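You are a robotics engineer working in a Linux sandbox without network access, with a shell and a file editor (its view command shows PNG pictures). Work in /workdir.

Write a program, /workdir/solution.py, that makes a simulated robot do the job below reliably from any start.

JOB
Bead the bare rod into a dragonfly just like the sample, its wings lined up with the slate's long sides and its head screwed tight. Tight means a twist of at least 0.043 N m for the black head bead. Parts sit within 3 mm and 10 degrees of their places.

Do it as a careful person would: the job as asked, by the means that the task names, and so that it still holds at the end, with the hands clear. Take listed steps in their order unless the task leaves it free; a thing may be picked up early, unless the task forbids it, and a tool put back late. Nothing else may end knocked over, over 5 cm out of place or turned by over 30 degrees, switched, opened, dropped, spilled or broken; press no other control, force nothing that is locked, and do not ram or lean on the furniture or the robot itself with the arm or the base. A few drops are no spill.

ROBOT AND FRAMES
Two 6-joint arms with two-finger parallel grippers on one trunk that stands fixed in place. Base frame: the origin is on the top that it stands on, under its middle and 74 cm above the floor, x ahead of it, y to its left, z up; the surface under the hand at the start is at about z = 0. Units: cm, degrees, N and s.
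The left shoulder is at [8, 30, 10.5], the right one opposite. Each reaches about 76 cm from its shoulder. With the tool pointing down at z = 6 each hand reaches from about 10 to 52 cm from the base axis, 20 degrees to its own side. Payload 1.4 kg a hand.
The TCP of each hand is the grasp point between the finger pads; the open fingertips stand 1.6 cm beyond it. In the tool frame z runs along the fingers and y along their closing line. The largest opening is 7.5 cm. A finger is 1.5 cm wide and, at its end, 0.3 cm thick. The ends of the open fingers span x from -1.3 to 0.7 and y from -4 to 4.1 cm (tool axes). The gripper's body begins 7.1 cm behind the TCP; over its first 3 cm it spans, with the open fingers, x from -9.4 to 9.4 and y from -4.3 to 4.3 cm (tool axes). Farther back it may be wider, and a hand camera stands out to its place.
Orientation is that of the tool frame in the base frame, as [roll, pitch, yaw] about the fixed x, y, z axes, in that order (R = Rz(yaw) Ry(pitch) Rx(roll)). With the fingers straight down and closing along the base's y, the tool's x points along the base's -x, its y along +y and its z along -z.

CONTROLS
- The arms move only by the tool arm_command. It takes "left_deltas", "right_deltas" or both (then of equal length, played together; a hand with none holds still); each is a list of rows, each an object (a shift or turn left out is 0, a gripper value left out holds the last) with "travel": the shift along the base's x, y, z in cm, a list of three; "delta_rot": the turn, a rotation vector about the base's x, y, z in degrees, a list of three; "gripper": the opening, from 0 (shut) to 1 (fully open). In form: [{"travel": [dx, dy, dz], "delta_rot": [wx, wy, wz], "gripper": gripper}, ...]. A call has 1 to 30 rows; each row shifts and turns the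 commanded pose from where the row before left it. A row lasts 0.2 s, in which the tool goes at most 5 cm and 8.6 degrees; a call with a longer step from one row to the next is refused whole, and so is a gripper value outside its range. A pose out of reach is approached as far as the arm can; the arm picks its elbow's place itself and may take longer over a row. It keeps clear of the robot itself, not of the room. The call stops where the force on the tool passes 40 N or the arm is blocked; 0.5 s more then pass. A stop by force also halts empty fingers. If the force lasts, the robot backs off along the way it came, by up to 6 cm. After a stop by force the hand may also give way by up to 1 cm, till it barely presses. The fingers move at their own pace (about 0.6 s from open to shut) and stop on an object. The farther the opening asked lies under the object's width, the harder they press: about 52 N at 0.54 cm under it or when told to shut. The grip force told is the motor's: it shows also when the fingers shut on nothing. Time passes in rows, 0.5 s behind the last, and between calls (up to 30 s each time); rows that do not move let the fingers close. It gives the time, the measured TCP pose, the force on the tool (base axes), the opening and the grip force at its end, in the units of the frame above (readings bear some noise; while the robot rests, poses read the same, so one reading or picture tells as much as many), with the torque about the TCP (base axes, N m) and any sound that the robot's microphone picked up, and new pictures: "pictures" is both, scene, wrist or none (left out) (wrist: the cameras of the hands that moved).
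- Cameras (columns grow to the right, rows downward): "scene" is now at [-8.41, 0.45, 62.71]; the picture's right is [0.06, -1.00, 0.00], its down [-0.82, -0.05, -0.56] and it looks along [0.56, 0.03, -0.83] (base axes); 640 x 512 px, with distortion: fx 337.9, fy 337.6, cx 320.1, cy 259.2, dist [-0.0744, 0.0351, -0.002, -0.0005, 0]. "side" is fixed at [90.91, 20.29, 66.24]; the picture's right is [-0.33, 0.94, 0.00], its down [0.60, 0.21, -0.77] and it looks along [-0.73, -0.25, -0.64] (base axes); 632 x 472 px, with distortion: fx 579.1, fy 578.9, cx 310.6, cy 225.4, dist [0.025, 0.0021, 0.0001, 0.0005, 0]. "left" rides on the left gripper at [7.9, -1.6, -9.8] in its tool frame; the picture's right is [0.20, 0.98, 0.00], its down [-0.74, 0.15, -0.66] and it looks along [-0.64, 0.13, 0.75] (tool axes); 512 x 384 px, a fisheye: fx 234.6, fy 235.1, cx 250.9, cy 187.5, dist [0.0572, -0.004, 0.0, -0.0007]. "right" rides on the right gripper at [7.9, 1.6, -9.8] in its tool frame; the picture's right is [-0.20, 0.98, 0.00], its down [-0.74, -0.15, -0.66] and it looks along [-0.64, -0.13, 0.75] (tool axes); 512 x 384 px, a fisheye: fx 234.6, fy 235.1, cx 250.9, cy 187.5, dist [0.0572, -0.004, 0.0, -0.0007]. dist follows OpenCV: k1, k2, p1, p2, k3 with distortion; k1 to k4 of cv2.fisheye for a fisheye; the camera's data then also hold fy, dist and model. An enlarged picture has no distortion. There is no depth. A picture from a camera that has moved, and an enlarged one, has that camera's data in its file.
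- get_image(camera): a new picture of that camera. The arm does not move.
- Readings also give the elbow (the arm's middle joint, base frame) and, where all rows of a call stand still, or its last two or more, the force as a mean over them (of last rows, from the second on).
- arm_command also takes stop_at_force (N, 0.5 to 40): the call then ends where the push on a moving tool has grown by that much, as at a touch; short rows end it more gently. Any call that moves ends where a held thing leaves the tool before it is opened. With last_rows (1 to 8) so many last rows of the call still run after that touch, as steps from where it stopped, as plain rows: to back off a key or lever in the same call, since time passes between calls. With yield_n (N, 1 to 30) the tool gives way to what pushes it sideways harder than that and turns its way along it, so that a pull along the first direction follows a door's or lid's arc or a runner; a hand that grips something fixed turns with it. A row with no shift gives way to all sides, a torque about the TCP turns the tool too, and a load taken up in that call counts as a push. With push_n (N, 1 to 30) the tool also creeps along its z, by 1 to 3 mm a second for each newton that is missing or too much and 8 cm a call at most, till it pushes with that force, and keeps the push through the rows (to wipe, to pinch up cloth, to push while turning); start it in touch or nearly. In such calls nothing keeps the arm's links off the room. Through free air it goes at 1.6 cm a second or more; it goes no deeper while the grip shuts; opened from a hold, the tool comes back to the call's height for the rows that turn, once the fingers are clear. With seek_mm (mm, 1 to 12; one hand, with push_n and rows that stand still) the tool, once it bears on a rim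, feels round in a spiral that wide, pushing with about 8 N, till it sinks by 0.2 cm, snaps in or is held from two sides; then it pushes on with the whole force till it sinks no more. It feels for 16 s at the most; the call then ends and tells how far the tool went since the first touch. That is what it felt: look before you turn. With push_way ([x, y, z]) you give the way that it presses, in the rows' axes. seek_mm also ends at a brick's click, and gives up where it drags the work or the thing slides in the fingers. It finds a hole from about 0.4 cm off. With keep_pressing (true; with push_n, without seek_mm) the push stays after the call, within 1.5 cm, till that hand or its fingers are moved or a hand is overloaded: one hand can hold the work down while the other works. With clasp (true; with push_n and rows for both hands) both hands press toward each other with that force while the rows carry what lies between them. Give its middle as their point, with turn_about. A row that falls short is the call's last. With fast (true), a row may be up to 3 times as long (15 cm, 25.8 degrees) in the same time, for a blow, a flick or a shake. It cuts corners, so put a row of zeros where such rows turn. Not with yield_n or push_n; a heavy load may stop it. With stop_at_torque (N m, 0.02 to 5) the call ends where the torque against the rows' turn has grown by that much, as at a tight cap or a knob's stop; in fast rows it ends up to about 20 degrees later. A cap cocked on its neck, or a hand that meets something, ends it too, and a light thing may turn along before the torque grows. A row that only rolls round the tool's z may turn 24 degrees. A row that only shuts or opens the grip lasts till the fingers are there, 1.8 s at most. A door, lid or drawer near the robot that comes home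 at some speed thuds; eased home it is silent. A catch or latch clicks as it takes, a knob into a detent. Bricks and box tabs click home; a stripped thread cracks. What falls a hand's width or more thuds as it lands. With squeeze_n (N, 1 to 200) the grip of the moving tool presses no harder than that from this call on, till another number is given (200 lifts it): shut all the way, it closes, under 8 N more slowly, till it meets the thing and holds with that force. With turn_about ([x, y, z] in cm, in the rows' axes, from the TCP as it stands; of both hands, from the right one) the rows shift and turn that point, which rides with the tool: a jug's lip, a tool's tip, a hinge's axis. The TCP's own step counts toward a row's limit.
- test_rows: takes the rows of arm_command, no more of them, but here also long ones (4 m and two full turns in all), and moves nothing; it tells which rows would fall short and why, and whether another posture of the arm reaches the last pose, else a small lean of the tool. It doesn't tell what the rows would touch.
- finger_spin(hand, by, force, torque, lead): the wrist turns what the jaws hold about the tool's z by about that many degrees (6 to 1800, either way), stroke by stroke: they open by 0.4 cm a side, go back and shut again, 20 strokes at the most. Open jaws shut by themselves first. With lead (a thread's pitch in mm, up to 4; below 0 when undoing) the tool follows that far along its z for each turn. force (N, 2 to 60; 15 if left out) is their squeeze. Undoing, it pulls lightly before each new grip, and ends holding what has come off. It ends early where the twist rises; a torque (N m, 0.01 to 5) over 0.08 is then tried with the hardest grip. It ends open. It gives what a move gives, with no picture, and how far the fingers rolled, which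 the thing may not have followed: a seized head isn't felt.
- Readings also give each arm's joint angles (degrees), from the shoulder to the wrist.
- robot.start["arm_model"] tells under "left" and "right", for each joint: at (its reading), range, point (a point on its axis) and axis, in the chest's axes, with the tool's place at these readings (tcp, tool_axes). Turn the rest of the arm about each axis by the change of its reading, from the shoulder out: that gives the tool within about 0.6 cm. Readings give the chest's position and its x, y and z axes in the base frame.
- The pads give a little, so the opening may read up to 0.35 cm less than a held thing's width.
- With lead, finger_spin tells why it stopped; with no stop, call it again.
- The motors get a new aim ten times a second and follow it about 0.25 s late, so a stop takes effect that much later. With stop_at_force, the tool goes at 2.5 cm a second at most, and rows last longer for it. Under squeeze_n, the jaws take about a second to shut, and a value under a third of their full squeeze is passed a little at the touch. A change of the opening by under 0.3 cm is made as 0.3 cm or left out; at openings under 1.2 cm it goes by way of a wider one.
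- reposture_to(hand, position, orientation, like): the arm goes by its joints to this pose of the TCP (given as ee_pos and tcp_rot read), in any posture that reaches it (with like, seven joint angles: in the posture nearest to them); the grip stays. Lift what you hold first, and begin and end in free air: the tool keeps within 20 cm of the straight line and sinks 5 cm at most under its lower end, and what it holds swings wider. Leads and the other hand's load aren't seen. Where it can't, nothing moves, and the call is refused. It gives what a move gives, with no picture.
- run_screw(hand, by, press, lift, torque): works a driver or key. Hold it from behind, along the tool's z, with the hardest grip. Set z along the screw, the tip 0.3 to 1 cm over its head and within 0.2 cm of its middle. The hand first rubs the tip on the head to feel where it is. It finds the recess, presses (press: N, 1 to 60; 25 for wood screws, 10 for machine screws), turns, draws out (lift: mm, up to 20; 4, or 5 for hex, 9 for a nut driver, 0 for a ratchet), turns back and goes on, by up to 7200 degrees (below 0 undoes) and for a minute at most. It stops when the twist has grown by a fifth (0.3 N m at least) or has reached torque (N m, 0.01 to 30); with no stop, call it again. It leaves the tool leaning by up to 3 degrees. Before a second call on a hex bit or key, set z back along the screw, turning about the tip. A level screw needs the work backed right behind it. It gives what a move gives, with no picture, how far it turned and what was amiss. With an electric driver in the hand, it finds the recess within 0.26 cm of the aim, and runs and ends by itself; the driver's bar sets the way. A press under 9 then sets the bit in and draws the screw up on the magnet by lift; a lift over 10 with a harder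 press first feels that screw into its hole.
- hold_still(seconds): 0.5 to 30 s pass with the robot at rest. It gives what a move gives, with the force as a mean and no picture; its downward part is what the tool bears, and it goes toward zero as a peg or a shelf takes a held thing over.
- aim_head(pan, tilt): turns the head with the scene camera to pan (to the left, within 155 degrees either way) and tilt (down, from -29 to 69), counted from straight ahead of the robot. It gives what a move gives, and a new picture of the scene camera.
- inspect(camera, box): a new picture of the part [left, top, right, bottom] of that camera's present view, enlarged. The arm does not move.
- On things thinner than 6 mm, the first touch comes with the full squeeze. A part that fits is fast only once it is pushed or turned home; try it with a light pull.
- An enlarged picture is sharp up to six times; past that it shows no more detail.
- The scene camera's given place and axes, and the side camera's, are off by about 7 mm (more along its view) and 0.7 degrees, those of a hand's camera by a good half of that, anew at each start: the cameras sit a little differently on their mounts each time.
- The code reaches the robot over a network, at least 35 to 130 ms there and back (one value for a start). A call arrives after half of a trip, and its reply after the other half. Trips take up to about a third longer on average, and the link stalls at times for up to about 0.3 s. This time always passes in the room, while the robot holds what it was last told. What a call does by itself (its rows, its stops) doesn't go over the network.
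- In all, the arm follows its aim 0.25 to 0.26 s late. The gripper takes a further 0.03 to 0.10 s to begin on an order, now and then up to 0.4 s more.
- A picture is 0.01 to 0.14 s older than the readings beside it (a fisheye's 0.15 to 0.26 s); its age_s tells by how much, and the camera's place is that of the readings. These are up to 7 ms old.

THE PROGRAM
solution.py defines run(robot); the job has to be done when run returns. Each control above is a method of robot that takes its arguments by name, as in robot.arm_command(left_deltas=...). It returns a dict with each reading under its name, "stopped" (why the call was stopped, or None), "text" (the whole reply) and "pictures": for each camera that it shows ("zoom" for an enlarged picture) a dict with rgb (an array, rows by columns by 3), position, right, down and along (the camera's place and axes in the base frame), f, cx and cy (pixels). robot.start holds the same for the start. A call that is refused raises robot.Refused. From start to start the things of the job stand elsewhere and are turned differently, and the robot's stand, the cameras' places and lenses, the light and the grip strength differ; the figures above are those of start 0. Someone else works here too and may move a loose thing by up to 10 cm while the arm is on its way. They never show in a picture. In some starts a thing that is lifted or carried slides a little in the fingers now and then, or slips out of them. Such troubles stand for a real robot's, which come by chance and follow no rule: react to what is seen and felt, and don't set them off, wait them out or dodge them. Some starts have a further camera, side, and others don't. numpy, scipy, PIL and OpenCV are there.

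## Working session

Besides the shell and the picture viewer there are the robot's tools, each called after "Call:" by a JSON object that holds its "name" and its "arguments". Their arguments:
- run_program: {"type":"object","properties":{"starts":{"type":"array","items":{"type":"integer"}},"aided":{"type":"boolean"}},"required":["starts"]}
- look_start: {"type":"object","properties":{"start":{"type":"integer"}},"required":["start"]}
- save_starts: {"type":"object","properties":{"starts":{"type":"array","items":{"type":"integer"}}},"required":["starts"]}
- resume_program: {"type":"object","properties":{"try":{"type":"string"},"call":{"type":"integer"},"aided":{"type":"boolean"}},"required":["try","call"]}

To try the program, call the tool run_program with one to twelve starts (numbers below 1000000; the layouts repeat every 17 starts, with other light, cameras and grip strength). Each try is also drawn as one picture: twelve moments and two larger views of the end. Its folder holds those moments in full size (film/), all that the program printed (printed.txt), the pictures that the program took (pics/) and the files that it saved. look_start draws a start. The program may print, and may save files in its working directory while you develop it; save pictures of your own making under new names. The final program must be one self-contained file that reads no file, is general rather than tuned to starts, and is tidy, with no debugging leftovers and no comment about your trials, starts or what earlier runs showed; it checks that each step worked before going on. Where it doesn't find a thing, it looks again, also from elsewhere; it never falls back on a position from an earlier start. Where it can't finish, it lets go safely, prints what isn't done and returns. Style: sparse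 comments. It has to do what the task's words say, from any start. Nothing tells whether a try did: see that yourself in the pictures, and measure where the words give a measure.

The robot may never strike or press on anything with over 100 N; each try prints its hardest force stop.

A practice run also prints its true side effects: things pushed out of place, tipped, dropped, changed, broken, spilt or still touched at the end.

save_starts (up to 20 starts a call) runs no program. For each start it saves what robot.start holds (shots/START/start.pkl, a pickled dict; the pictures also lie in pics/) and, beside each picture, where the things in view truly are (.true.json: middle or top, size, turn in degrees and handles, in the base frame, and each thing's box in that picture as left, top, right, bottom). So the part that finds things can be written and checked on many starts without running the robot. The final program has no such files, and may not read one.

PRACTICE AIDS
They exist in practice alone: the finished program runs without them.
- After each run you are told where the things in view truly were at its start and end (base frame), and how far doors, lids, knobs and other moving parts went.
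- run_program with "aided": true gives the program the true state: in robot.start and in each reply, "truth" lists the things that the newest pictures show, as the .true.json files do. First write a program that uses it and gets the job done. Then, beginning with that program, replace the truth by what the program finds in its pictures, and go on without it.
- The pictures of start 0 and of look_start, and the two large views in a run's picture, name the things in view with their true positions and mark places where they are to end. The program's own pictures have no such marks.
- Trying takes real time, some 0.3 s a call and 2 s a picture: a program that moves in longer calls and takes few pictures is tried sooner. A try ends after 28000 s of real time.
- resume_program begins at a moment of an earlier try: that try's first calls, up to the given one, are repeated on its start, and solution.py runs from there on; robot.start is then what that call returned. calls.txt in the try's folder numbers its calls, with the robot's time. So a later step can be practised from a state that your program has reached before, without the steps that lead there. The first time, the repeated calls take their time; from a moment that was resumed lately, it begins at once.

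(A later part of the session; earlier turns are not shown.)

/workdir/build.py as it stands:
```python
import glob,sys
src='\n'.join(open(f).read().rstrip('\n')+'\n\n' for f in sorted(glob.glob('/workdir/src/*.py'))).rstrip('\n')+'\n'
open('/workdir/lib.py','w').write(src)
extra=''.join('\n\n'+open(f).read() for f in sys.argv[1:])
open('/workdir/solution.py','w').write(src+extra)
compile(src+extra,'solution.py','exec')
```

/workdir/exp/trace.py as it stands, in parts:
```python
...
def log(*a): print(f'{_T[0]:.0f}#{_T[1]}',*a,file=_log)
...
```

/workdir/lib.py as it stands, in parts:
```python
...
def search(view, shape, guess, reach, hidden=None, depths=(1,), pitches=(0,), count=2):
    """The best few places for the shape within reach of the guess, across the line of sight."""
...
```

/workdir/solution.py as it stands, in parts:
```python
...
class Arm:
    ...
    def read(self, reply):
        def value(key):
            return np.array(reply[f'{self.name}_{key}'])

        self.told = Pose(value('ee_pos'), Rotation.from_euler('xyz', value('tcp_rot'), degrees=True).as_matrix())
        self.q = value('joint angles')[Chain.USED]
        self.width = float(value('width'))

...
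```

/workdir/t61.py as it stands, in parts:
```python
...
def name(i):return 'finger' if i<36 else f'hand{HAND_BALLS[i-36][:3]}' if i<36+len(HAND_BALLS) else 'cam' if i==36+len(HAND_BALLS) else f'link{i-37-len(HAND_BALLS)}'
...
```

```bash
cd /workdir && grep -a "passed its limit" runs/0[23]*/log.txt runs/0[23]*/printed.txt | cut -c1-150 | sort -u | head -20; cat > astdiff.py <<'EOF'
import ast,sys,difflib
def F(f):
    d={}
    for n in ast.parse(open(f).read()).body:
        if isinstance(n,ast.ClassDef):
            for m in n.body:d.setdefault(n.name+'.'+getattr(m,'name',ast.unparse(m)[:20]),ast.unparse(m))
        else:d.setdefault(getattr(n,'name',ast.unparse(n)[:14]),ast.unparse(n))
    return d
a,b=F(sys.argv[1]),F(sys.argv[2])
for k in b:
    if a.get(k)!=b[k]:
        print('##',k);print('\n'.join(l[:210] for l in difflib.unified_diff(a.get(k,'').split('\n'),b[k].split('\n'),lineterm='',n=0) if l[:2] not in('--','++','@@')))
EOF
python astdiff.py runs/033_start51/solution.py solution.py | grep -v '^[+-] *"""' | head -150; sed -n 330,430p src/b_vision.py; cat exp/trace.py; cat runs/035_start124/pics/025_zoom.json
```

```text
runs/028_start45/log.txt:345#213 STOP stopped in row 3 (right hand): the force on the tool passed its limit at 40 N (the readings are from after the s
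runs/028_start45/log.txt:345#213 add_part  0 !! the right arm was held up: stopped in row 3 (right hand): the force on the tool passed its limit at 40
runs/028_start45/log.txt:345#213 close_in R green [ 36.48 -18.22   0.43]z[-0.  0.  1.]x-127 [-0.67 -0.24  1.16]z[ 0.65  0.24 -0.72]x-160 !! the right 
runs/028_start45/printed.txt:Setback: the right arm was held up: stopped in row 3 (right hand): the force on the tool passed its limit at 40 N (the re
runs/028_start48/log.txt:306#177 STOP stopped in row 3 (left hand): the force on the tool passed its limit at 40 N (the readings are from after the st
runs/028_start48/log.txt:306#177 add_part  0 !! the left arm was held up: stopped in row 3 (left hand): the force on the tool passed its limit at 40 N
runs/028_start48/log.txt:306#177 close_in L blue [31.31 23.75  0.6 ]z[-0.  0.  1.]x0 [-0.59  0.22  1.2 ]z[ 0.6  -0.23 -0.77]x159 !! the left arm was h
runs/028_start48/printed.txt:Setback: the left arm was held up: stopped in row 3 (left hand): the force on the tool passed its limit at 40 N (the read
runs/030_start19/log.txt:258#134 STOP stopped in row 24 (left hand): the force on the tool passed its limit at 40 N (the readings are from after the s
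runs/030_start19/printed.txt:Setback('the left arm was held up: stopped in row 24 (left hand): the force on the tool passed its limit at 40 N (the rea
runs/031_start2/log.txt:249#141 STOP stopped in row 3 (right hand): the force on the tool passed its limit at 40 N (the readings are from after the st
runs/031_start2/log.txt:249#141 slide_closer  D(73.8 r [73.11  3.96  5.15]z[ 0.88  0.3  -0.37]x109 [ -1.41 -13.43   0.  ]) !! the right arm was held u
runs/031_start2/printed.txt:<run_path>.Setback: the right arm was held up: stopped in row 3 (right hand): the force on the tool passed its limit at 40
runs/031_start33/log.txt:94#60 STOP stopped in row 3 (left hand): the force on the tool passed its limit at 40 N (the readings are from after the stop
runs/031_start33/log.txt:94#60 close_in L gold [65.87  2.53  1.6 ]z[-0. -0.  1.]x0 [-0.67  0.22  1.36]z[ 0.66 -0.22 -0.72]x162 !! the left arm was hel
runs/031_start33/printed.txt:<run_path>.Setback: the left arm was held up: stopped in row 3 (left hand): the force on the tool passed its limit at 40 
runs/033_start55/log.txt:327#202 STOP stopped in row 4 (right hand): the force on the tool passed its limit at 40 N (the readings are from after the s
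runs/033_start55/log.txt:327#202 add_part  !! the right arm was held up: stopped in row 4 (right hand): the force on the tool passed its limit at 40 N
runs/033_start55/log.txt:327#202 close_in R green [63.45  0.28  1.54]z[ 0. -0.  1.]x0 [-0.53 -0.47  1.16]z[ 0.52  0.46 -0.72]x-138 !! the right arm wa
runs/033_start55/printed.txt:Setback: the right arm was held up: stopped in row 4 (right hand): the force on the tool passed its limit at 40 N (the re
## Chain.solve
## View.likeness
-            fit = np.clip(cv2.morphologyEx(grain, cv2.MORPH_CLOSE, disc) / 0.3, 0, 1) * np.clip(2 - saturation / 0.2, 0, 1)
+            fit = np.clip(cv2.morphologyEx(grain, cv2.MORPH_CLOSE, disc) / 0.3, 0, 1)
+            fit *= np.clip(2 - saturation / 0.2, 0, 1)
## find_edges
-    gate = np.clip(0.6 + 2 * fall, 0.1, 1) if shape.colour in ('dark', 'pale', 'beaded') else np.clip(0.12 + 3 * fall, 0.02, 1)
+    colourless = shape.colour in ('dark', 'pale', 'beaded')
+    gate = np.clip(0.6 + 2 * fall, 0.1, 1) if colourless else np.clip(0.12 + 3 * fall, 0.02, 1)
## hole_contrast
-    end = np.sign(eye[2]) * shape.height / 2
-    inner, outer = (sample(view.hsv[..., 2], view.pixels(pose.out(lathe([(r, end)])))[None]) for r in (0.1, 0.45))
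-    return (1 - np.median(inner) / (np.median(outer) + 0.01)) * min(1, abs(eye[2]) / 0.35)
+    rings = pose.out(lathe([(r, np.sign(eye[2]) * shape.height / 2) for r in np.arange(0.2, 0.38, 0.025)]))
+    shade = np.log(sample(view.hsv[..., 2], view.pixels(rings).reshape(8, -1, 2)) + 0.05)
+    return min(1, np.percentile(np.abs(shade[2:] - shade[:-2]).max(0), 30) / 0.2) * min(1, abs(eye[2]) / 0.35)
## locate_by_post
-
+def locate_by_post(view, shape, guess, reach, depth_spread):
+    foot = Pose(guess.p - Z * (shape.height + PEDESTAL.height) / 2, np.eye(3))
+    hidden = screen(view, (shape, *shape.blades), guess, foot.p)
+    seen, score = locate(view, PEDESTAL, foot, reach, depth_spread, 1, hidden)
+    return (guess.shifted(seen.p - foot.p), score)
## locate_loose
-
+def locate_loose(view, shape, guess, reach, depth_spread):
+    pose, score = locate(view, shape, guess, reach, depth_spread, 5)
+    led, post_score = locate_by_post(view, shape, guess, reach, depth_spread) if shape.colour == 'pale' else (None, 0)
+    return (led, post_score - 0.25) if post_score - 0.25 > score else (pose, score)
## identify
+    others = [Pose(expected.p, axes_along(axis)) for axis in axes if angle(axis, expected.R[:, 2]) > 10]
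-    for guess in [expected] + [Pose(expected.p, axes_along(axis)) for axis in axes if angle(axis, expected.R[:, 2]) > 10]:
+    for guess in [expected, *others]:
## STRETCHED_ELBO
-
+STRETCHED_ELBOW = 50
## Arm.nearest
## Arm.play
-        stopped = reply['stopped'] or 'out of reach' * ('out of reach' in reply['text'])
+        stopped = reply['stopped'] or ''.join((line for line in reply['text'].splitlines() if 'out of reach' in line))
## Arm.glide
-    path, _ = self.solve([Pose(start.p + s * (goal.p - start.p), turn(s * twist) @ start.R) for s in shares], self.q)
-    self.follow(path, speed)
+    poses = [Pose(start.p + s * (goal.p - start.p), turn(s * twist) @ start.R) for s in shares]
+    self.follow(self.solve(poses, self.q)[0], speed)
## Arm.sink
-    led = self.q + change + np.sign(change) * STICTION * (1 + boost)
-    self.play(self.short_steps([led, led, led, self.q + change]))
+    goal = self.q + change
+    if self.q[2] < STRETCHED_ELBOW:
+        goal[2:4] = self.aim[2:4]
+    led = goal + np.sign(change) * STICTION * (1 + boost)
+    self.play(self.short_steps([led, led, led, goal]))
## find_board
-        board, score = max((refine(view, FELT, rough, guess, 2, 2, slack=0.2) for rough in roughs), key=lambda fit: fit[1])
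+        fits = [refine(view, FELT, rough, guess, 2, 2, slack=0.2) for rough in roughs]
+        board, score = max(fits, key=lambda fit: fit[1])
## distinct
-        if part.score > 0.3 and all((norm(part.pose.p - k.pose.p) > 1.2 and (not (single and k.shape is part.shape)) for k in kept)):
+        known = any((norm(part.pose.p - k.pose.p) < 1.2 or (single and k.shape is part.shape) for k in kept))
+        if part.score > 0.3 and (not known):
## find_pegs
-    grid = board.out(np.dstack(np.meshgrid(np.arange(-half[0], half[0], step), np.arange(-half[1], half[1], step), 0.3)))
+    grid = board.out(np.dstack(np.meshgrid(*(np.arange(-h, h, step) for h in half[:2]), 0.3)))
## read_stack
-                colour = sample(view.likeness(shape), view.pixels(slate.p + shape.radius * ring + heights[:, None, None] * axis))
-                stack = best[notch] + [(shape, np.minimum(colour / (0.95 if shape.colour == 'pale' else 0.4), 1).mean())]
+                pixels = view.pixels(slate.p + shape.radius * ring + heights[:, None, None] * axis)
+                colour = sample(view.likeness(shape), pixels) / (0.95 if shape.colour == 'pale' else 0.4)
+                stack = best[notch] + [(shape, np.minimum(colour, 1).mean())]
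## finger_balls
-    return np.vstack([FINGER_BALLS + np.outer(side * (opening / 2 + FINGER_BALLS[:, 3]), [0, 1, 0, 0]) for side in (1, -1)])
+    aside = np.outer(opening / 2 + FINGER_BALLS[:, 3], [0, 1, 0, 0])
+    return np.vstack([FINGER_BALLS + aside, FINGER_BALLS - aside])
## find_path
-    for share, reach, z, tilt in rng.uniform([-0.3, 22, 10, 30], [1.3, 58, 34, 70], (60, 4)):
-        way = np.interp(share, [-0.3, 1.3], np.sort([bearing(arm.chain.pose(q).p - arm.chain.base) for q in ends]) + [-20, 20])
+    ways = [arm.bearing_of(arm.chain.pose(q).p) for q in ends]
+    for way, reach, z, tilt in rng.uniform([min(ways) - 20, 22, 10, 30], [max(ways) + 20, 58, 34, 70], (60, 4)):
## Bench.progress
-
+def progress(self):
+    return (self.done, self.turned // 360, self.tight)
## Bench.travel
-def travel(self, arm, goal, opening=None, make_way=True):
+def travel(self, arm, goal, opening=None, make_way=True, berth=2.5):
-    blocked = make_way and clearance(arm, goal, arm.width, [], arm.load, (other, other.q))[0] < 2.5
+    blocked = make_way and clearance(arm, goal, arm.width, [], arm.load, (other, other.q))[0] < berth
## Bench.survey
-    self.parts = find_parts(view, board, self.stands(), SHAPES.values())
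+    loose = [shape for shape in SHAPES.values() if not (shape.blades and shape in self.order[:self.done])]
+    self.parts = find_parts(view, board, self.stands(), loose)
## plan_grasps
+    variants = [(1.7, 0, 0), (0.8, 0, 1.5)]
+    if off_edge(bench.board, part.pose.p) < 1.6 and (not shape.blades):
+        variants.append((1.7, 0.5 * (part.pose.p[2] - bottom), 3))
-        for spare, extra in ((1.7, 0), (0.8, 1.5)) if slope < 5 else ((1.0, 0),):
+        for spare, lift, extra in variants if slope < 5 else [(1.0, 0, 0)]:
-            plans.append((cost + extra, pose.shifted(Z * max(0, rise)), opening))
+            plans.append((cost + extra, pose.shifted(Z * max(lift, rise)), opening))
+    if not floor_under(bench.board, part.pose.p):
+        things.append(Part(BOARD, bench.board))
-        total = costs[chosen] + 4 * np.maximum(0, 2 - spare) ** 2 + 0.1 * np.maximum(0, 8 - arm.slack(q[0, chosen])) ** 2
+        total = costs[chosen] + 4 * np.maximum(0, 2 - spare) ** 2
+        total += 0.1 * np.maximum(0, 8 - arm.slack(q[0, chosen])) ** 2
## examine
-    pose, score = locate(view, shape, part.pose, 3, 1.2, 5)
+    pose, score = locate_loose(view, shape, part.pose, 3, 1.2)
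-            pose, score = locate(close, shape, Pose(pose.p, part.pose.R), 0.5, 1, 5)
+            pose, score = locate_loose(close, shape, Pose(pose.p, part.pose.R), 0.5, 1)
-    if score < 0.3:
-        raise Setback(f'the {full_name(shape)} is not where it was')
+    if score < 0.3 or pose.p[2] > part.pose.p[2] + 2.5:
+        raise Setback(f'the hand does not see the {full_name(shape)} in the expected place')
## close_in
-            seen, score = locate_pale_hub(view, shape, first, hidden)
+            seen, score = locate_by_post(view, shape, first, 0.6, 0.15)
+            if score < 0.27:
+                seen, score = locate(view, shape, first, 0.35, 0.03, 2, hidden)
## pick
-    bench.travel(arm, grasp.hover, grasp.opening)
-    thing = examine(arm, part)
-    if not (shape is HEAD or shape.blades) and thing.R[:, 2] @ part.pose.R[:, 2] < 0:
+    bench.travel(arm, grasp.hover, grasp.opening, berth=5)
+    thing, plain = (examine(arm, part), not (shape is HEAD or shape.blades))
+    if plain and thing.R[:, 2] @ part.pose.R[:, 2] < 0:
-    if part.surveyed and (not shape.blades) and (shape is not HEAD) and (max(angle(part.pose.R[:, 2], Z), angle(thing.R[:, 2], Z)) < 9):
+    if plain and part.surveyed and (max(angle(part.pose.R[:, 2], Z), angle(thing.R[:, 2], Z)) < 9):
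## choose_slide
-    return min((slide for arm in bench.arms for slide in plan_slides(bench, arm, part)), key=lambda s: s.cost, default=None)
+    slides = [slide for arm in bench.arms for slide in plan_slides(bench, arm, part)]
+    return min(slides, key=lambda slide: slide.cost, default=None)
## slide_on
-    depth, enough = (0.3, -0.05) if arm.load.shape is HEAD else (0.8, 0.45)
-    for boost in (0, 0.2):
+    depth, demands = (0.35, (0.12, 0)) if arm.load.shape is HEAD else (0.8, (0.45, 0.45))
+    for boost, enough in zip((0, 0.2), demands):
## shows_threaded
-    return score > (0.25 if part.shape.blades else 0.4) and abs(seen.p[2] - part.pose.p[2] - 0.4 * (part.shape is HEAD)) < 0.6
+    height = part.pose.p[2] + 0.4 * (part.shape is HEAD)
+    return score > (0.25 if part.shape.blades else 0.4) and abs(seen.p[2] - height) < 0.6
## astride
-    height = hub.shape.blades[0].points[:, 2].mean() - 0.2
-    return aimed(hub.pose.p - (COMB_RADIUS + back) * heading(azimuth) + Z * (height + 0.3 * back), azimuth, tilt, CORNER)
+    height = hub.shape.blades[0].points[:, 2].mean() - 0.2 + 0.3 * back
+    return aimed(hub.pose.p - (COMB_RADIUS + back) * heading(azimuth) + Z * height, azimuth, tilt, CORNER)
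## comb
-            for tilt in (55, 62):
+            for tilt in (55, 62, 48):
-                plans.append((room + min(arm.slack(q).min(), 40) / 100, arm, tilt, azimuths, q[0]))
    rings = pose.out(lathe([(r, np.sign(eye[2]) * shape.height / 2) for r in np.arange(0.2, 0.38, 0.025)]))
    shade = np.log(sample(view.hsv[..., 2], view.pixels(rings).reshape(8, -1, 2)) + 0.05)
    return min(1, np.percentile(np.abs(shade[2:] - shade[:-2]).max(0), 30) / 0.2) * min(1, abs(eye[2]) / 0.35)


def orient_head(view, pose):
    """The belt gives the head's axis, and the hole its lower end. Gives the pose and how clear the belt is."""
    near, eye, scale = view.around(pose.p, 1.8), unit(view.pose.p - pose.p), view.scale_at(pose.p)
    disc = cv2.getStructuringElement(cv2.MORPH_ELLIPSE, (int(0.5 * scale) | 1,) * 2)
    dots = cv2.GaussianBlur(cv2.morphologyEx(near.lab[..., 2], cv2.MORPH_TOPHAT, disc), (0, 0), 0.09 * scale)
    axes = np.array([np.sin(a) * heading(b) + np.cos(a) * Z
                     for a in np.radians(np.arange(12, 91, 3)) for b in range(0, 360, 4)])
    axes, angles = axes @ axes_along(eye).T, np.radians(np.arange(-60, 61, 4))[:, None]
    fronts = unit(eye - axes * (axes @ eye)[:, None])
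    arcs = pose.p + BELT_RADIUS * (fronts[:, None] * np.cos(angles) + np.cross(axes, fronts)[:, None] * np.sin(angles))
    scores = np.sqrt(sample(dots, near.pixels(arcs)) + 1e-3).mean(1) ** 2
    axis = axes[scores.argmax()]
    if axis @ eye < 0.3:
        axis = axis * np.sign(axis @ pose.R[:, 2] + 1e-9)
    elif pit_contrast(near, Pose(pose.p + axis, axes_along(axis))) > 0.45:
        axis = -axis
    return Pose(pose.p, axes_along(axis)), min(1, scores.max() / 6)


def pit_contrast(view, face):
    """How much darker the darkest spot near the middle of a face is than all around it."""
    middles = np.dstack(np.meshgrid(*[np.linspace(-0.3, 0.3, 11)] * 2, 0)).reshape(-1, 1, 3)
    inner, outer = (sample(view.hsv[..., 2], view.pixels(face.out(middles + lathe([(r, 0)])))) for r in (0.08, 0.36))
    return np.max(1 - (inner.mean(1) + 0.01) / (np.percentile(outer, 15, axis=1) + 0.01))


def agreement(view, shape, pose):
    """How well edges and colours bear the silhouette out just where it is."""
    spots, normals = outline(view, shape, pose, count=48)
    pixels, step = view.pixels(spots)[None], max(1, view.scale_at(pose.p) / 25)

    def change(image, way):
        return sample(image, pixels + step * way)[0] - sample(image, pixels - step * way)[0]

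    slope = norm(change(view.lab, normals), axis=1) - norm(change(view.lab, normals[:, ::-1] * [1, -1]), axis=1)
    return np.mean(strength(np.maximum(slope, 0) / 2) - change(view.likeness(shape), 2 * normals))


def wing_direction(view, shape, hub, yaws=np.arange(-90, 90, 1.5)):
    """The hub's pose, turned about its axis until the blades fit, and how well they do."""
    poses = [hub @ Pose(0 * Z, turn(Z * yaw)) for yaw in yaws]
    scores = [np.mean([agreement(view, blade, pose) for blade in shape.blades]) for pose in poses]
    return poses[np.argmax(scores)], max(scores) - np.median(scores)


def locate_by_post(view, shape, guess, reach, depth_spread):
    """A pale hub hardly stands out from the felt, so its post leads to it where it sits on one."""
    foot = Pose(guess.p - Z * (shape.height + PEDESTAL.height) / 2, np.eye(3))
    hidden = screen(view, (shape, *shape.blades), guess, foot.p)
    seen, score = locate(view, PEDESTAL, foot, reach, depth_spread, 1, hidden)
    return guess.shifted(seen.p - foot.p), score


def locate_loose(view, shape, guess, reach, depth_spread):
    pose, score = locate(view, shape, guess, reach, depth_spread, 5)
    led, post_score = locate_by_post(view, shape, guess, reach, depth_spread) if shape.colour == 'pale' else (None, 0)
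    return (led, post_score - 0.25) if post_score - 0.25 > score else (pose, score)


def rivals(shape):
    return [other for other in SHAPES.values() if other.colour == shape.colour]


def identify(view, shape, expected, reach, depth_spread, lean_spread):
    """The pose of a loose bead that may stand, lean or lie, and its score."""
    if shape is HEAD:
        pose = search(view, shape, expected, reach, count=1)[0]
        for _ in range(2):
            pose, belt = orient_head(view, pose)
            pose, score = refine(view, shape, pose, Pose(expected.p, pose.R), depth_spread, 0.5)
        if view.scale_at(pose.p) > 40:
            pose, _ = fit_belt(view, pose, pose, depth_spread, 4)
        return pose, (score + 0.4 * belt) * min(1, tint(view, shape, pose) / 0.3)
    axes = [Z] + [heading(a) for a in range(0, 180, 30)] + [unit(heading(a) + 1.3 * Z) for a in range(0, 360, 90)]
    others = [Pose(expected.p, axes_along(axis)) for axis in axes if angle(axis, expected.R[:, 2]) > 10]
    fits = []
    for guess in [expected, *others]:
        start = search(view, shape, guess, reach, count=1)[0]
        pose, score = refine(view, shape, start, guess, depth_spread, lean_spread if guess is expected else 10)
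        score = (score + 0.4 * hole_contrast(view, shape, pose)) * min(1, tint(view, shape, pose) / 0.3)
        fits.append((pose, score + (0.12 if guess is expected else -0.08 * (0.3 < abs(pose.R[2, 2]) < 0.97))))
    return max(fits, key=lambda fit: fit[1])


def at_rest(pose):
    """The pose with its axis set exactly upright or level, where it nearly is."""
    axis = pose.R[:, 2]
    for exact in (Z, -Z, unit(axis * [1, 1, 0])):
        if angle(axis, exact) < 18:
            return pose.turned(turn_between(axis, exact), pose.p)
    return pose
import sys,os,pickle,time,functools
sys.path.insert(0,'/workdir')
import dbg
from PIL import Image
os.makedirs('dbg',exist_ok=True)
_n=[0];_T=[0,0];_log=open('log.txt','w',buffering=1);_truth={};_B=[None]
def log(*a): print(f'{_T[0]:.0f}#{_T[1]}',*a,file=_log)
def _fmt(x):
    if isinstance(x,Arm):return x.name[0].upper()
    if isinstance(x,Shape):return x.name
    if isinstance(x,Pose):return f'{x.p}z{x.R[:,2]}x{bearing(x.R[:,0]):.0f}'
    if isinstance(x,Part):return f'{x.shape.name}{_fmt(x.pose)}s{x.score:.2f}'
    if isinstance(x,Grasp):return f'G({x.cost:.1f} {x.arm.name[0]} {x.part.shape.name} az{bearing(x.pose.R[:,1])-90:.0f} t{np.degrees(np.arctan2(-x.pose.R[2,0],-x.pose.R[2,2])):.0f} sl{90-angle(x.pose.R[:,1],Z):.0f} w{x.opening:.1f})'
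    if isinstance(x,Slide):return f'D({x.cost:.1f} {x.arm.name[0]} {_fmt(x.pose)} {x.shift})'
    if isinstance(x,(Bench,View)):return ''
    if isinstance(x,dict):return _fmt(list(x.items()))
    if isinstance(x,float):return f'{x:.2f}'
    if isinstance(x,(tuple,list)):return ' '.join(map(_fmt,x))
    return str(x)
def _trace(name,after=None):
    f=globals().get(name)
    if not f:return
    def g(*a,**k):
        try:r=f(*a,**k)
        except Setback as e: log(name,_fmt(a),'!!',e);raise
        log(name,_fmt(a),'->',_fmt(r),after(*a) if after else '');return r
    globals()[name]=g
def _pic(name):
    f=globals()[name]
    def g(view,shape,guess,*a):
        pose,score=f(view,shape,guess,*a)
        if getattr(view,'call',None):
            _n[0]+=1;hidden=a[3] if len(a)>3 else None;gp=getattr(guess,'p',guess)
            im=dbg.draw(view,[view.pixels(outline(view,shape,pose,hidden)[0]),view.pixels(gp)],f'#{view.call} {sys._getframe(1).f_code.co_name} {shape.name} {score:.2f} d{norm(pose.p-view.pose.p):.1f}\n{pose.p-gp} {pose.R[:,2]}',flip=view.pose.R[2,1]>0,size=400)
            Image.fromarray(im).save(f'dbg/{view.call:04d}_{_n[0]:03d}_{shape.name}.jpg',quality=88)
            pickle.dump((name,view.call,(view.pose.p,view.pose.R),shape.name+'*'*(bool(shape.blades) and shape.whole is shape),shape.height,(gp,getattr(guess,'R',None)),a[:3],getattr(hidden,'args',None),(pose.p,pose.R),score,sys._getframe(1).f_code.co_name),open('fits.pkl','ab'))
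        return pose,score
    globals()[name]=g
_pic('locate');_pic('identify')
_enl=enlarge
def enlarge(*a):
    v=_enl(*a);v.call=_T[1]
    if sys._getframe(1).f_code.co_name!='mosaic':pickle.dump((cv2.imencode('.jpg',(v.rgb[...,::-1]*255+.5).astype(np.uint8),[1,95,cv2.IMWRITE_JPEG_SAMPLING_FACTOR,cv2.IMWRITE_JPEG_SAMPLING_FACTOR_444])[1],v.f,v.centre,v.pose.p,v.pose.R,_truth.get('t')),open(f'dbg/raw{v.call}.pkl','wb'))
    return v
_cov=Arm.cover
def _cover(self,m,c):
    h=_cov(self,m,c);h.args=(self.tool.p,self.tool.R,self.width,m,c);return h
Arm.cover=_cover
def _true(*names): return 'TRUE '+' | '.join(f"{t['name'].split()[0]} {t['centre']} y{t['yaw']} t{t['tilt']}" for t in _truth.get('t',[]) if any(n in t['name'] for n in names)) if _truth else ''
for _f in 'choose_grasp set_down touch_down slide_on'.split():_trace(_f)
_trace('examine',lambda a,p:_true(p.shape.name))
_trace('close_in',lambda a,s,t,w:f'corner {a.tool.out(CORNER)} miss {a.tool.out(CORNER)-w.out(CORNER)-t.p} err {a.errors.round(1)}')
_trace('look_at_load',lambda a:f'{_fmt(a.load)} w{a.width}')
_trace('find_tip',lambda b,a:a.rod_offset)
_trace('measure_gap',lambda b,a:f'ax{(a.tool@a.load.pose).R[:2,2]} '+_true(a.load.shape.name,'stand'))
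_trace('shows_threaded',lambda b,a:_true(b.order[b.done].name,'stand','wing'))
def _save(bench):
    class P(pickle.Pickler):
        def persistent_id(s,o):
            if isinstance(o,_Robot):return 'robot'
            if isinstance(o,np.ndarray) and o.size>1e5:return 'None'
            if isinstance(o,type) and globals().get(o.__name__) is o and o.__name__ in('Bench','Arm','Pose','Part','Chain','View','Shape'):return o.__name__
            if isinstance(o,Shape) and SHAPES.get(o.name) is o:return 'SHAPES["%s"]'%o.name
            if o is PIN or o is POST:return o.name.upper()
    P(open(f'ck_{_T[1]}.pkl','wb')).dump(bench);log('SAVED',bench.done)
def _load(f,robot):
    class U(pickle.Unpickler):
        def persistent_load(s,i):return eval(i,globals(),{'robot':robot})
    _B[0]=U(open(f,'rb')).load();_T[1]=int(f.split('_')[-1][:-4]);return _B[0]
_trace('add_part',lambda b:_save(b))
_trace('slide_closer',lambda b,d:_true(d.part.shape.name))
_rd=Arm.read
def _read(s,r):_rd(s,r);s.force=np.array(r[s.name+'_wrist_force'])
Arm.read=_read
def _meth(cls,name,after):
    f=getattr(cls,name)
    def g(self,*a,**k):
        r=f(self,*a,**k);log(name,_fmt(a),'->',_fmt(r),after(self));return r
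    setattr(cls,name,g)
_meth(Screwing,'stroke',lambda s:f'{s.middles[-1]} ph{s.phase%(360/22):.1f} T{s.bench.turned:.0f} f{s.bench.other(s.arm).force} '+_true('head','stand','wing'))
_trace('get_acquainted',lambda b:str([(''.join(s.name[:2] for s in o),round(f,2)) for o,f in b.readings])+str([a.errors for a in b.arms]))
_sk=Arm.sink
def _sink(s,d,b=0):
    z=s.tool.out(CORNER)[2];_sk(s,d,b);log('sink',s.name[0],f'{d:.2f} b{b:.2f} got {z-s.tool.out(CORNER)[2]:.2f} r{s.distance_of(s.tool.p):.0f}',sys._getframe(1).f_code.co_name)
Arm.sink=_sink
_trace('comb');_trace('hold_slate',lambda b,a,p:f'{b.stand.into(a.tool.out(CORNER))} {a.force}');_trace('wing_errors',lambda b:_fmt(b.stand)+_true('wing','stand'))
_trace('screw_tight',lambda b:_save(b))
_pl=Arm.play;_P=[0]
def _play(self,P,*a,**k):
    _P[0]=np.array(P);a0=self.aim.copy()
    try:return _pl(self,P,*a,**k)
    finally:print(f'{_T[0]:.0f}#{_T[1]}',self.name[0],'/'.join(sys._getframe(i).f_code.co_name for i in(3,2,1)),'q',self.q,'q-aim',(self.q-self.aim).round(1),'c',self.tool.out(CORNER),'w',self.width,'f',self.force.round(),'dm',(self.told.p-self.nominal.pose(self.q).p).round(2),file=_mv)
_mv=open('moves.txt','w',buffering=1);np.set_printoptions(linewidth=200)
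Arm.play=_play
_mo=mosaic
def mosaic(*a):
    v=_mo(*a);pickle.dump((cv2.imencode('.jpg',(v.rgb[...,::-1]*255+.5).astype(np.uint8),[1,95,cv2.IMWRITE_JPEG_SAMPLING_FACTOR,cv2.IMWRITE_JPEG_SAMPLING_FACTOR_444])[1],v.f,v.centre,v.pose.p,v.pose.R,_truth.get('t')),open(f'dbg/raw{_T[1]}.pkl','wb'));return v
_sv=Bench.survey
def _survey(self):
    _B[0]=self;_sv(self);log('survey',_fmt(self.board),_fmt(self.stand),[s.name[:2] for s in self.order],' '.join(f'{p.shape.name}{p.pose.p.round(1)}t{angle(p.pose.R[:,2],Z):.0f}s{p.score:.1f}' for p in self.parts))
Bench.survey=_survey
class _Robot:
    def __init__(s,r):s.r=r;s.start=r.start;s.Refused=r.Refused
    def __getattr__(s,n):
        def f(**k):
            r=getattr(s.r,n)(**k);_T[1]+=1;_T[0]=r.get('time_s',_T[0])
            if r.get('truth') and r.get('pictures'):_truth['t']=r['truth']
            for l in r['text'].split('\n'):
                if 'leant' in l or 'slid' in l or 'slip' in l or 'touch' in l:log('TEXT',l[:150])
            if 'heard:' in r['text']:log('HEARD',r['text'].partition('heard:')[2].partition('\n')[0][:80])
            if 'out of reach' in r['text']:log('REACH',[l for l in r['text'].split('\n') if 'reach' in l],[r.get(h+'_joint angles') for h in('left','right')],_P[0].round().tolist())
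            if r.get('stopped'):log('STOP',r['stopped'][:120],[(r.get(h+'_joint angles'),r.get(h+'_elbow'),r.get(h+'_wrist_force')) for h in('left','right')],_P[0].round().tolist()[:14])
            return r
        return f
_run=run
def run(robot):
    _run(_Robot(robot));log('end');print('time',_T,'done',_B[0].done)
{"position": [19.6, 6.23, 21.64], "right": [0.3527, 0.9248, -0.143], "down": [0.1452, 0.0969, 0.9847], "along": [0.9245, -0.368, -0.1002], "f": 196.8, "cx": 421.9, "cy": 421.9, "age_s": 0.211}
```

```bash
cd /workdir && python - <<'EOF'
import re,glob,numpy as np
D=[]
for f in glob.glob('runs/03[0-3]*/log.txt'):
    for l in open(f,errors='ignore'):
        m=re.search(r'sink (\w) (\S+) b(\S+) got (\S+) r(\d+) sink_to',l)
        if m:D.append([m[1]=='r',*map(float,m.groups()[1:])])
D=np.array(D)
for lo,hi in((0,25),(25,32),(32,40),(40,55),(55,80)):
  for a,b in((0.1,.55),(.55,.9),(.9,3)):
    k=D[(D[:,4]>=lo)&(D[:,4]<hi)&(D[:,1]>a)&(D[:,1]<=b)&((D[:,2]==-.15)|(a<.2))]
    if len(k):print(lo,hi,a,b,len(k),'boost',k[:,2].mean().round(2),'asked',k[:,1].mean().round(2),'over pct',np.percentile(k[:,3]-k[:,1],[0,10,50,90,100]).round(2))
EOF
grep -ah "get_acquainted" runs/03*/log.txt | cut -c1-190 | head -40
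cat > exp/acq2.py <<'EOF'
_ex=examine
def examine(arm,part):
    try:_ex(arm,part)
    except Setback as e:print(e)
    raise KeyboardInterrupt
gather=lambda b:None
_run2=run
def run(robot):
    try:_run2(robot)
    except KeyboardInterrupt:print([(''.join(s.name[:2] for s in o),round(float(f),2)) for o,f in _B[0].readings])
EOF
python build.py exp/trace.py exp/acq2.py
```

```text
0 25 0.55 0.9 4 boost -0.15 asked 0.74 over pct [-0.03 -0.01  0.18  0.37  0.38]
0 25 0.9 3 6 boost -0.15 asked 1.05 over pct [-0.09  0.01  0.23  0.31  0.31]
25 32 0.1 0.55 27 boost 0.14 asked 0.38 over pct [-0.54 -0.53 -0.34 -0.27 -0.16]
25 32 0.55 0.9 22 boost -0.15 asked 0.79 over pct [-0.53 -0.42  0.03  0.2   0.4 ]
25 32 0.9 3 20 boost -0.15 asked 1.03 over pct [-0.47 -0.27  0.04  0.2   0.28]
32 40 0.1 0.55 9 boost 0.02 asked 0.25 over pct [-0.36 -0.34 -0.1  -0.    0.02]
32 40 0.55 0.9 9 boost -0.15 asked 0.77 over pct [-0.16 -0.11  0.1   0.16  0.17]
32 40 0.9 3 22 boost -0.15 asked 1.14 over pct [-0.33 -0.19 -0.01  0.1   0.13]
40 55 0.1 0.55 22 boost 0.08 asked 0.31 over pct [-0.46 -0.37 -0.16  0.05  0.1 ]
40 55 0.55 0.9 8 boost -0.15 asked 0.84 over pct [-0.3  -0.29 -0.16  0.11  0.17]
40 55 0.9 3 19 boost -0.15 asked 1.06 over pct [-0.58 -0.5  -0.12  0.11  0.17]
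55 80 0.1 0.55 30 boost 0.1 asked 0.36 over pct [-0.89 -0.56 -0.27  0.03  0.3 ]
55 80 0.55 0.9 3 boost -0.15 asked 0.71 over pct [-0.6  -0.58 -0.51 -0.17 -0.08]
55 80 0.9 3 35 boost -0.15 asked 1.47 over pct [-1.76 -1.31 -0.55 -0.08  0.07]
28#27 get_acquainted  -> None [('publgrblgrorgopitewhgohe', np.float32(0.65)), ('publgrblgrorgopitewhgohe', np.float32(0.37)), ('publgrblgrorgopitewhgohe', np.float32(0.66))][array([-0.11,  
30#27 get_acquainted  -> None [('publgrblgrorgopitewhgohe', np.float32(0.69)), ('publgrblyegowhorororgohe', np.float32(0.15)), ('whwhwhgowhgrorgopitewhgohe', np.float32(0.39))][array([-0.19,
29#27 get_acquainted  -> None [('publgrblgrorgopitewhgohe', np.float32(0.68)), ('whwhblgrblgroryeyewhwhhe', np.float32(0.18)), ('publgrblgrorgopitewhgohe', np.float32(0.84))][array([ 0.12,  
33#28 get_acquainted  -> None [('publgrblgrorgopitewhgohe', np.float32(0.67)), ('publgrblgrorgopitewhgohe', np.float32(0.34)), ('publgrblgrorgopitewhgohe', np.float32(0.76))][array([-0.02,  
29#27 get_acquainted  -> None [('publgrblgrorgopitewhgohe', np.float32(0.7)), ('publgrblwhororwhwhwhwhhe', np.float32(0.06)), ('publgrblgrorgopitewhgohe', np.float32(0.82))][array([-0.17,  0
29#27 get_acquainted  -> None [('publgrblgrorgopitewhgohe', np.float32(0.66)), ('publgrblgrororpiwhwhgohe', np.float32(0.25)), ('publgrblgrorgopitewhgohe', np.float32(0.65))][array([-0.1 ,  
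30#27 get_acquainted  -> None [('publgrblgrorgopitewhgohe', np.float32(0.69)), ('publgrblyegoorgowhororhe', np.float32(0.1)), ('whwhgogoblgrorgopitewhgohe', np.float32(0.32))][array([-0.23, 
30#27 get_acquainted  -> None [('publgrblgrorgopitewhgohe', np.float32(0.68)), ('publgrblgrorgowhyewhwhhe', np.float32(0.17)), ('publgrblgrorgopitewhgohe', np.float32(0.86))][array([ 0.11,  
35#28 get_acquainted  -> None [('publgrblgrorgopitewhgohe', np.float32(0.67)), ('publgrblgrorgopitewhgohe', np.float32(0.3)), ('publgrblgrorgopitewhgohe', np.float32(0.72))][array([-0.06,  0
31#27 get_acquainted  -> None [('publgrblgrorgopitewhgohe', np.float32(0.71)), ('publgrblgroryegoorgowhhe', np.float32(0.02)), ('publgrblgrorgopitewhgohe', np.float32(0.79))][array([-0.14,  
30#27 get_acquainted  -> None [('publgrblgrorgopitewhgohe', np.float32(0.69)), ('publgrblyeorgogoorwhorhe', np.float32(0.08)), ('whwhwhgowhgrorgopitewhgohe', np.float32(0.4))][array([-0.24, 
30#27 get_acquainted  -> None [('publgrblgrorgopitewhgohe', np.float32(0.68)), ('publgrblgroryegowhwhwhhe', np.float32(0.18)), ('publgrblgrorgopitewhgohe', np.float32(0.86))][array([ 0.1 ,  
30#27 get_acquainted  -> None [('publgrblgrorgopitewhgohe', np.float32(0.7)), ('publgrblwhoryewhwhwhwhhe', np.float32(0.05)), ('publgrblgrorgopitewhgohe', np.float32(0.79))][array([-0.18,  0
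31#27 get_acquainted  -> None [('publgrblgrorgopitewhgohe', np.float32(0.69)), ('publgrblgrorgowhororgohe', np.float32(0.0)), ('publgrblgrorgopitewhgohe', np.float32(0.86))][array([ 0.1 , -0
30#27 get_acquainted  -> None [('publgrblgrorgopitewhgohe', np.float32(0.71)), ('publgrblgrorwhwhwhwhwhhe', np.float32(0.39)), ('publgrblgrorgopitewhgohe', np.float32(0.74))][array([-0.6 ,  
29#27 get_acquainted  -> None [('publgrblgrorgopitewhgohe', np.float32(0.71)), ('publgrblgrorgowhblwhwhhe', np.float32(0.0)), ('publgrblgrorgopitewhgohe', np.float32(0.86))][array([-0.29, -0
33#28 get_acquainted  -> None [('publgrblgrorgopitewhgohe', np.float32(0.66)), ('publgrblgrorgoorwhwhwhhe', np.float32(0.24)), ('publgrblgrorgopitewhgohe', np.float32(0.61))][array([-0.35,  
32#27 get_acquainted  -> None [('publgrblgrorgopitewhgohe', np.float32(0.69)), ('publgrblgrorororgogowhhe', np.float32(0.05)), ('publgrblgrorgopitewhgohe', np.float32(0.79))][array([-0.02,  
36#28 get_acquainted  -> None [('publgrblgrorgopitewhgohe', np.float32(0.7)), ('publgrblgrorgopitewhgohe', np.float32(0.44)), ('whwhwhblgroryepitewhyehe', np.float32(0.33))][array([-0.52,  0
33#28 get_acquainted  -> None [('publgrblgrorgopitewhgohe', np.float32(0.69)), ('publgrblwhoryetetetehe', np.float32(0.0)), ('whwhwhblgroryepitewhyehe', np.float32(0.32))][array([ 0.19,  0.6
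31#27 get_acquainted  -> None [('publgrblgrorgopitewhgohe', np.float32(0.7)), ('publgrbltewhwhwhwhwhwhhe', np.float32(0.0)), ('publgrblgrorgopitewhgohe', np.float32(0.89))][array([-0.35,  0.
29#27 get_acquainted  -> None [('publgrblgrorgopitewhgohe', np.float32(0.67)), ('publgrblgrorgopitewhgohe', np.float32(0.37)), ('publgrblgrorgopitewhgohe', np.float32(0.71))][array([-0.18,  
```

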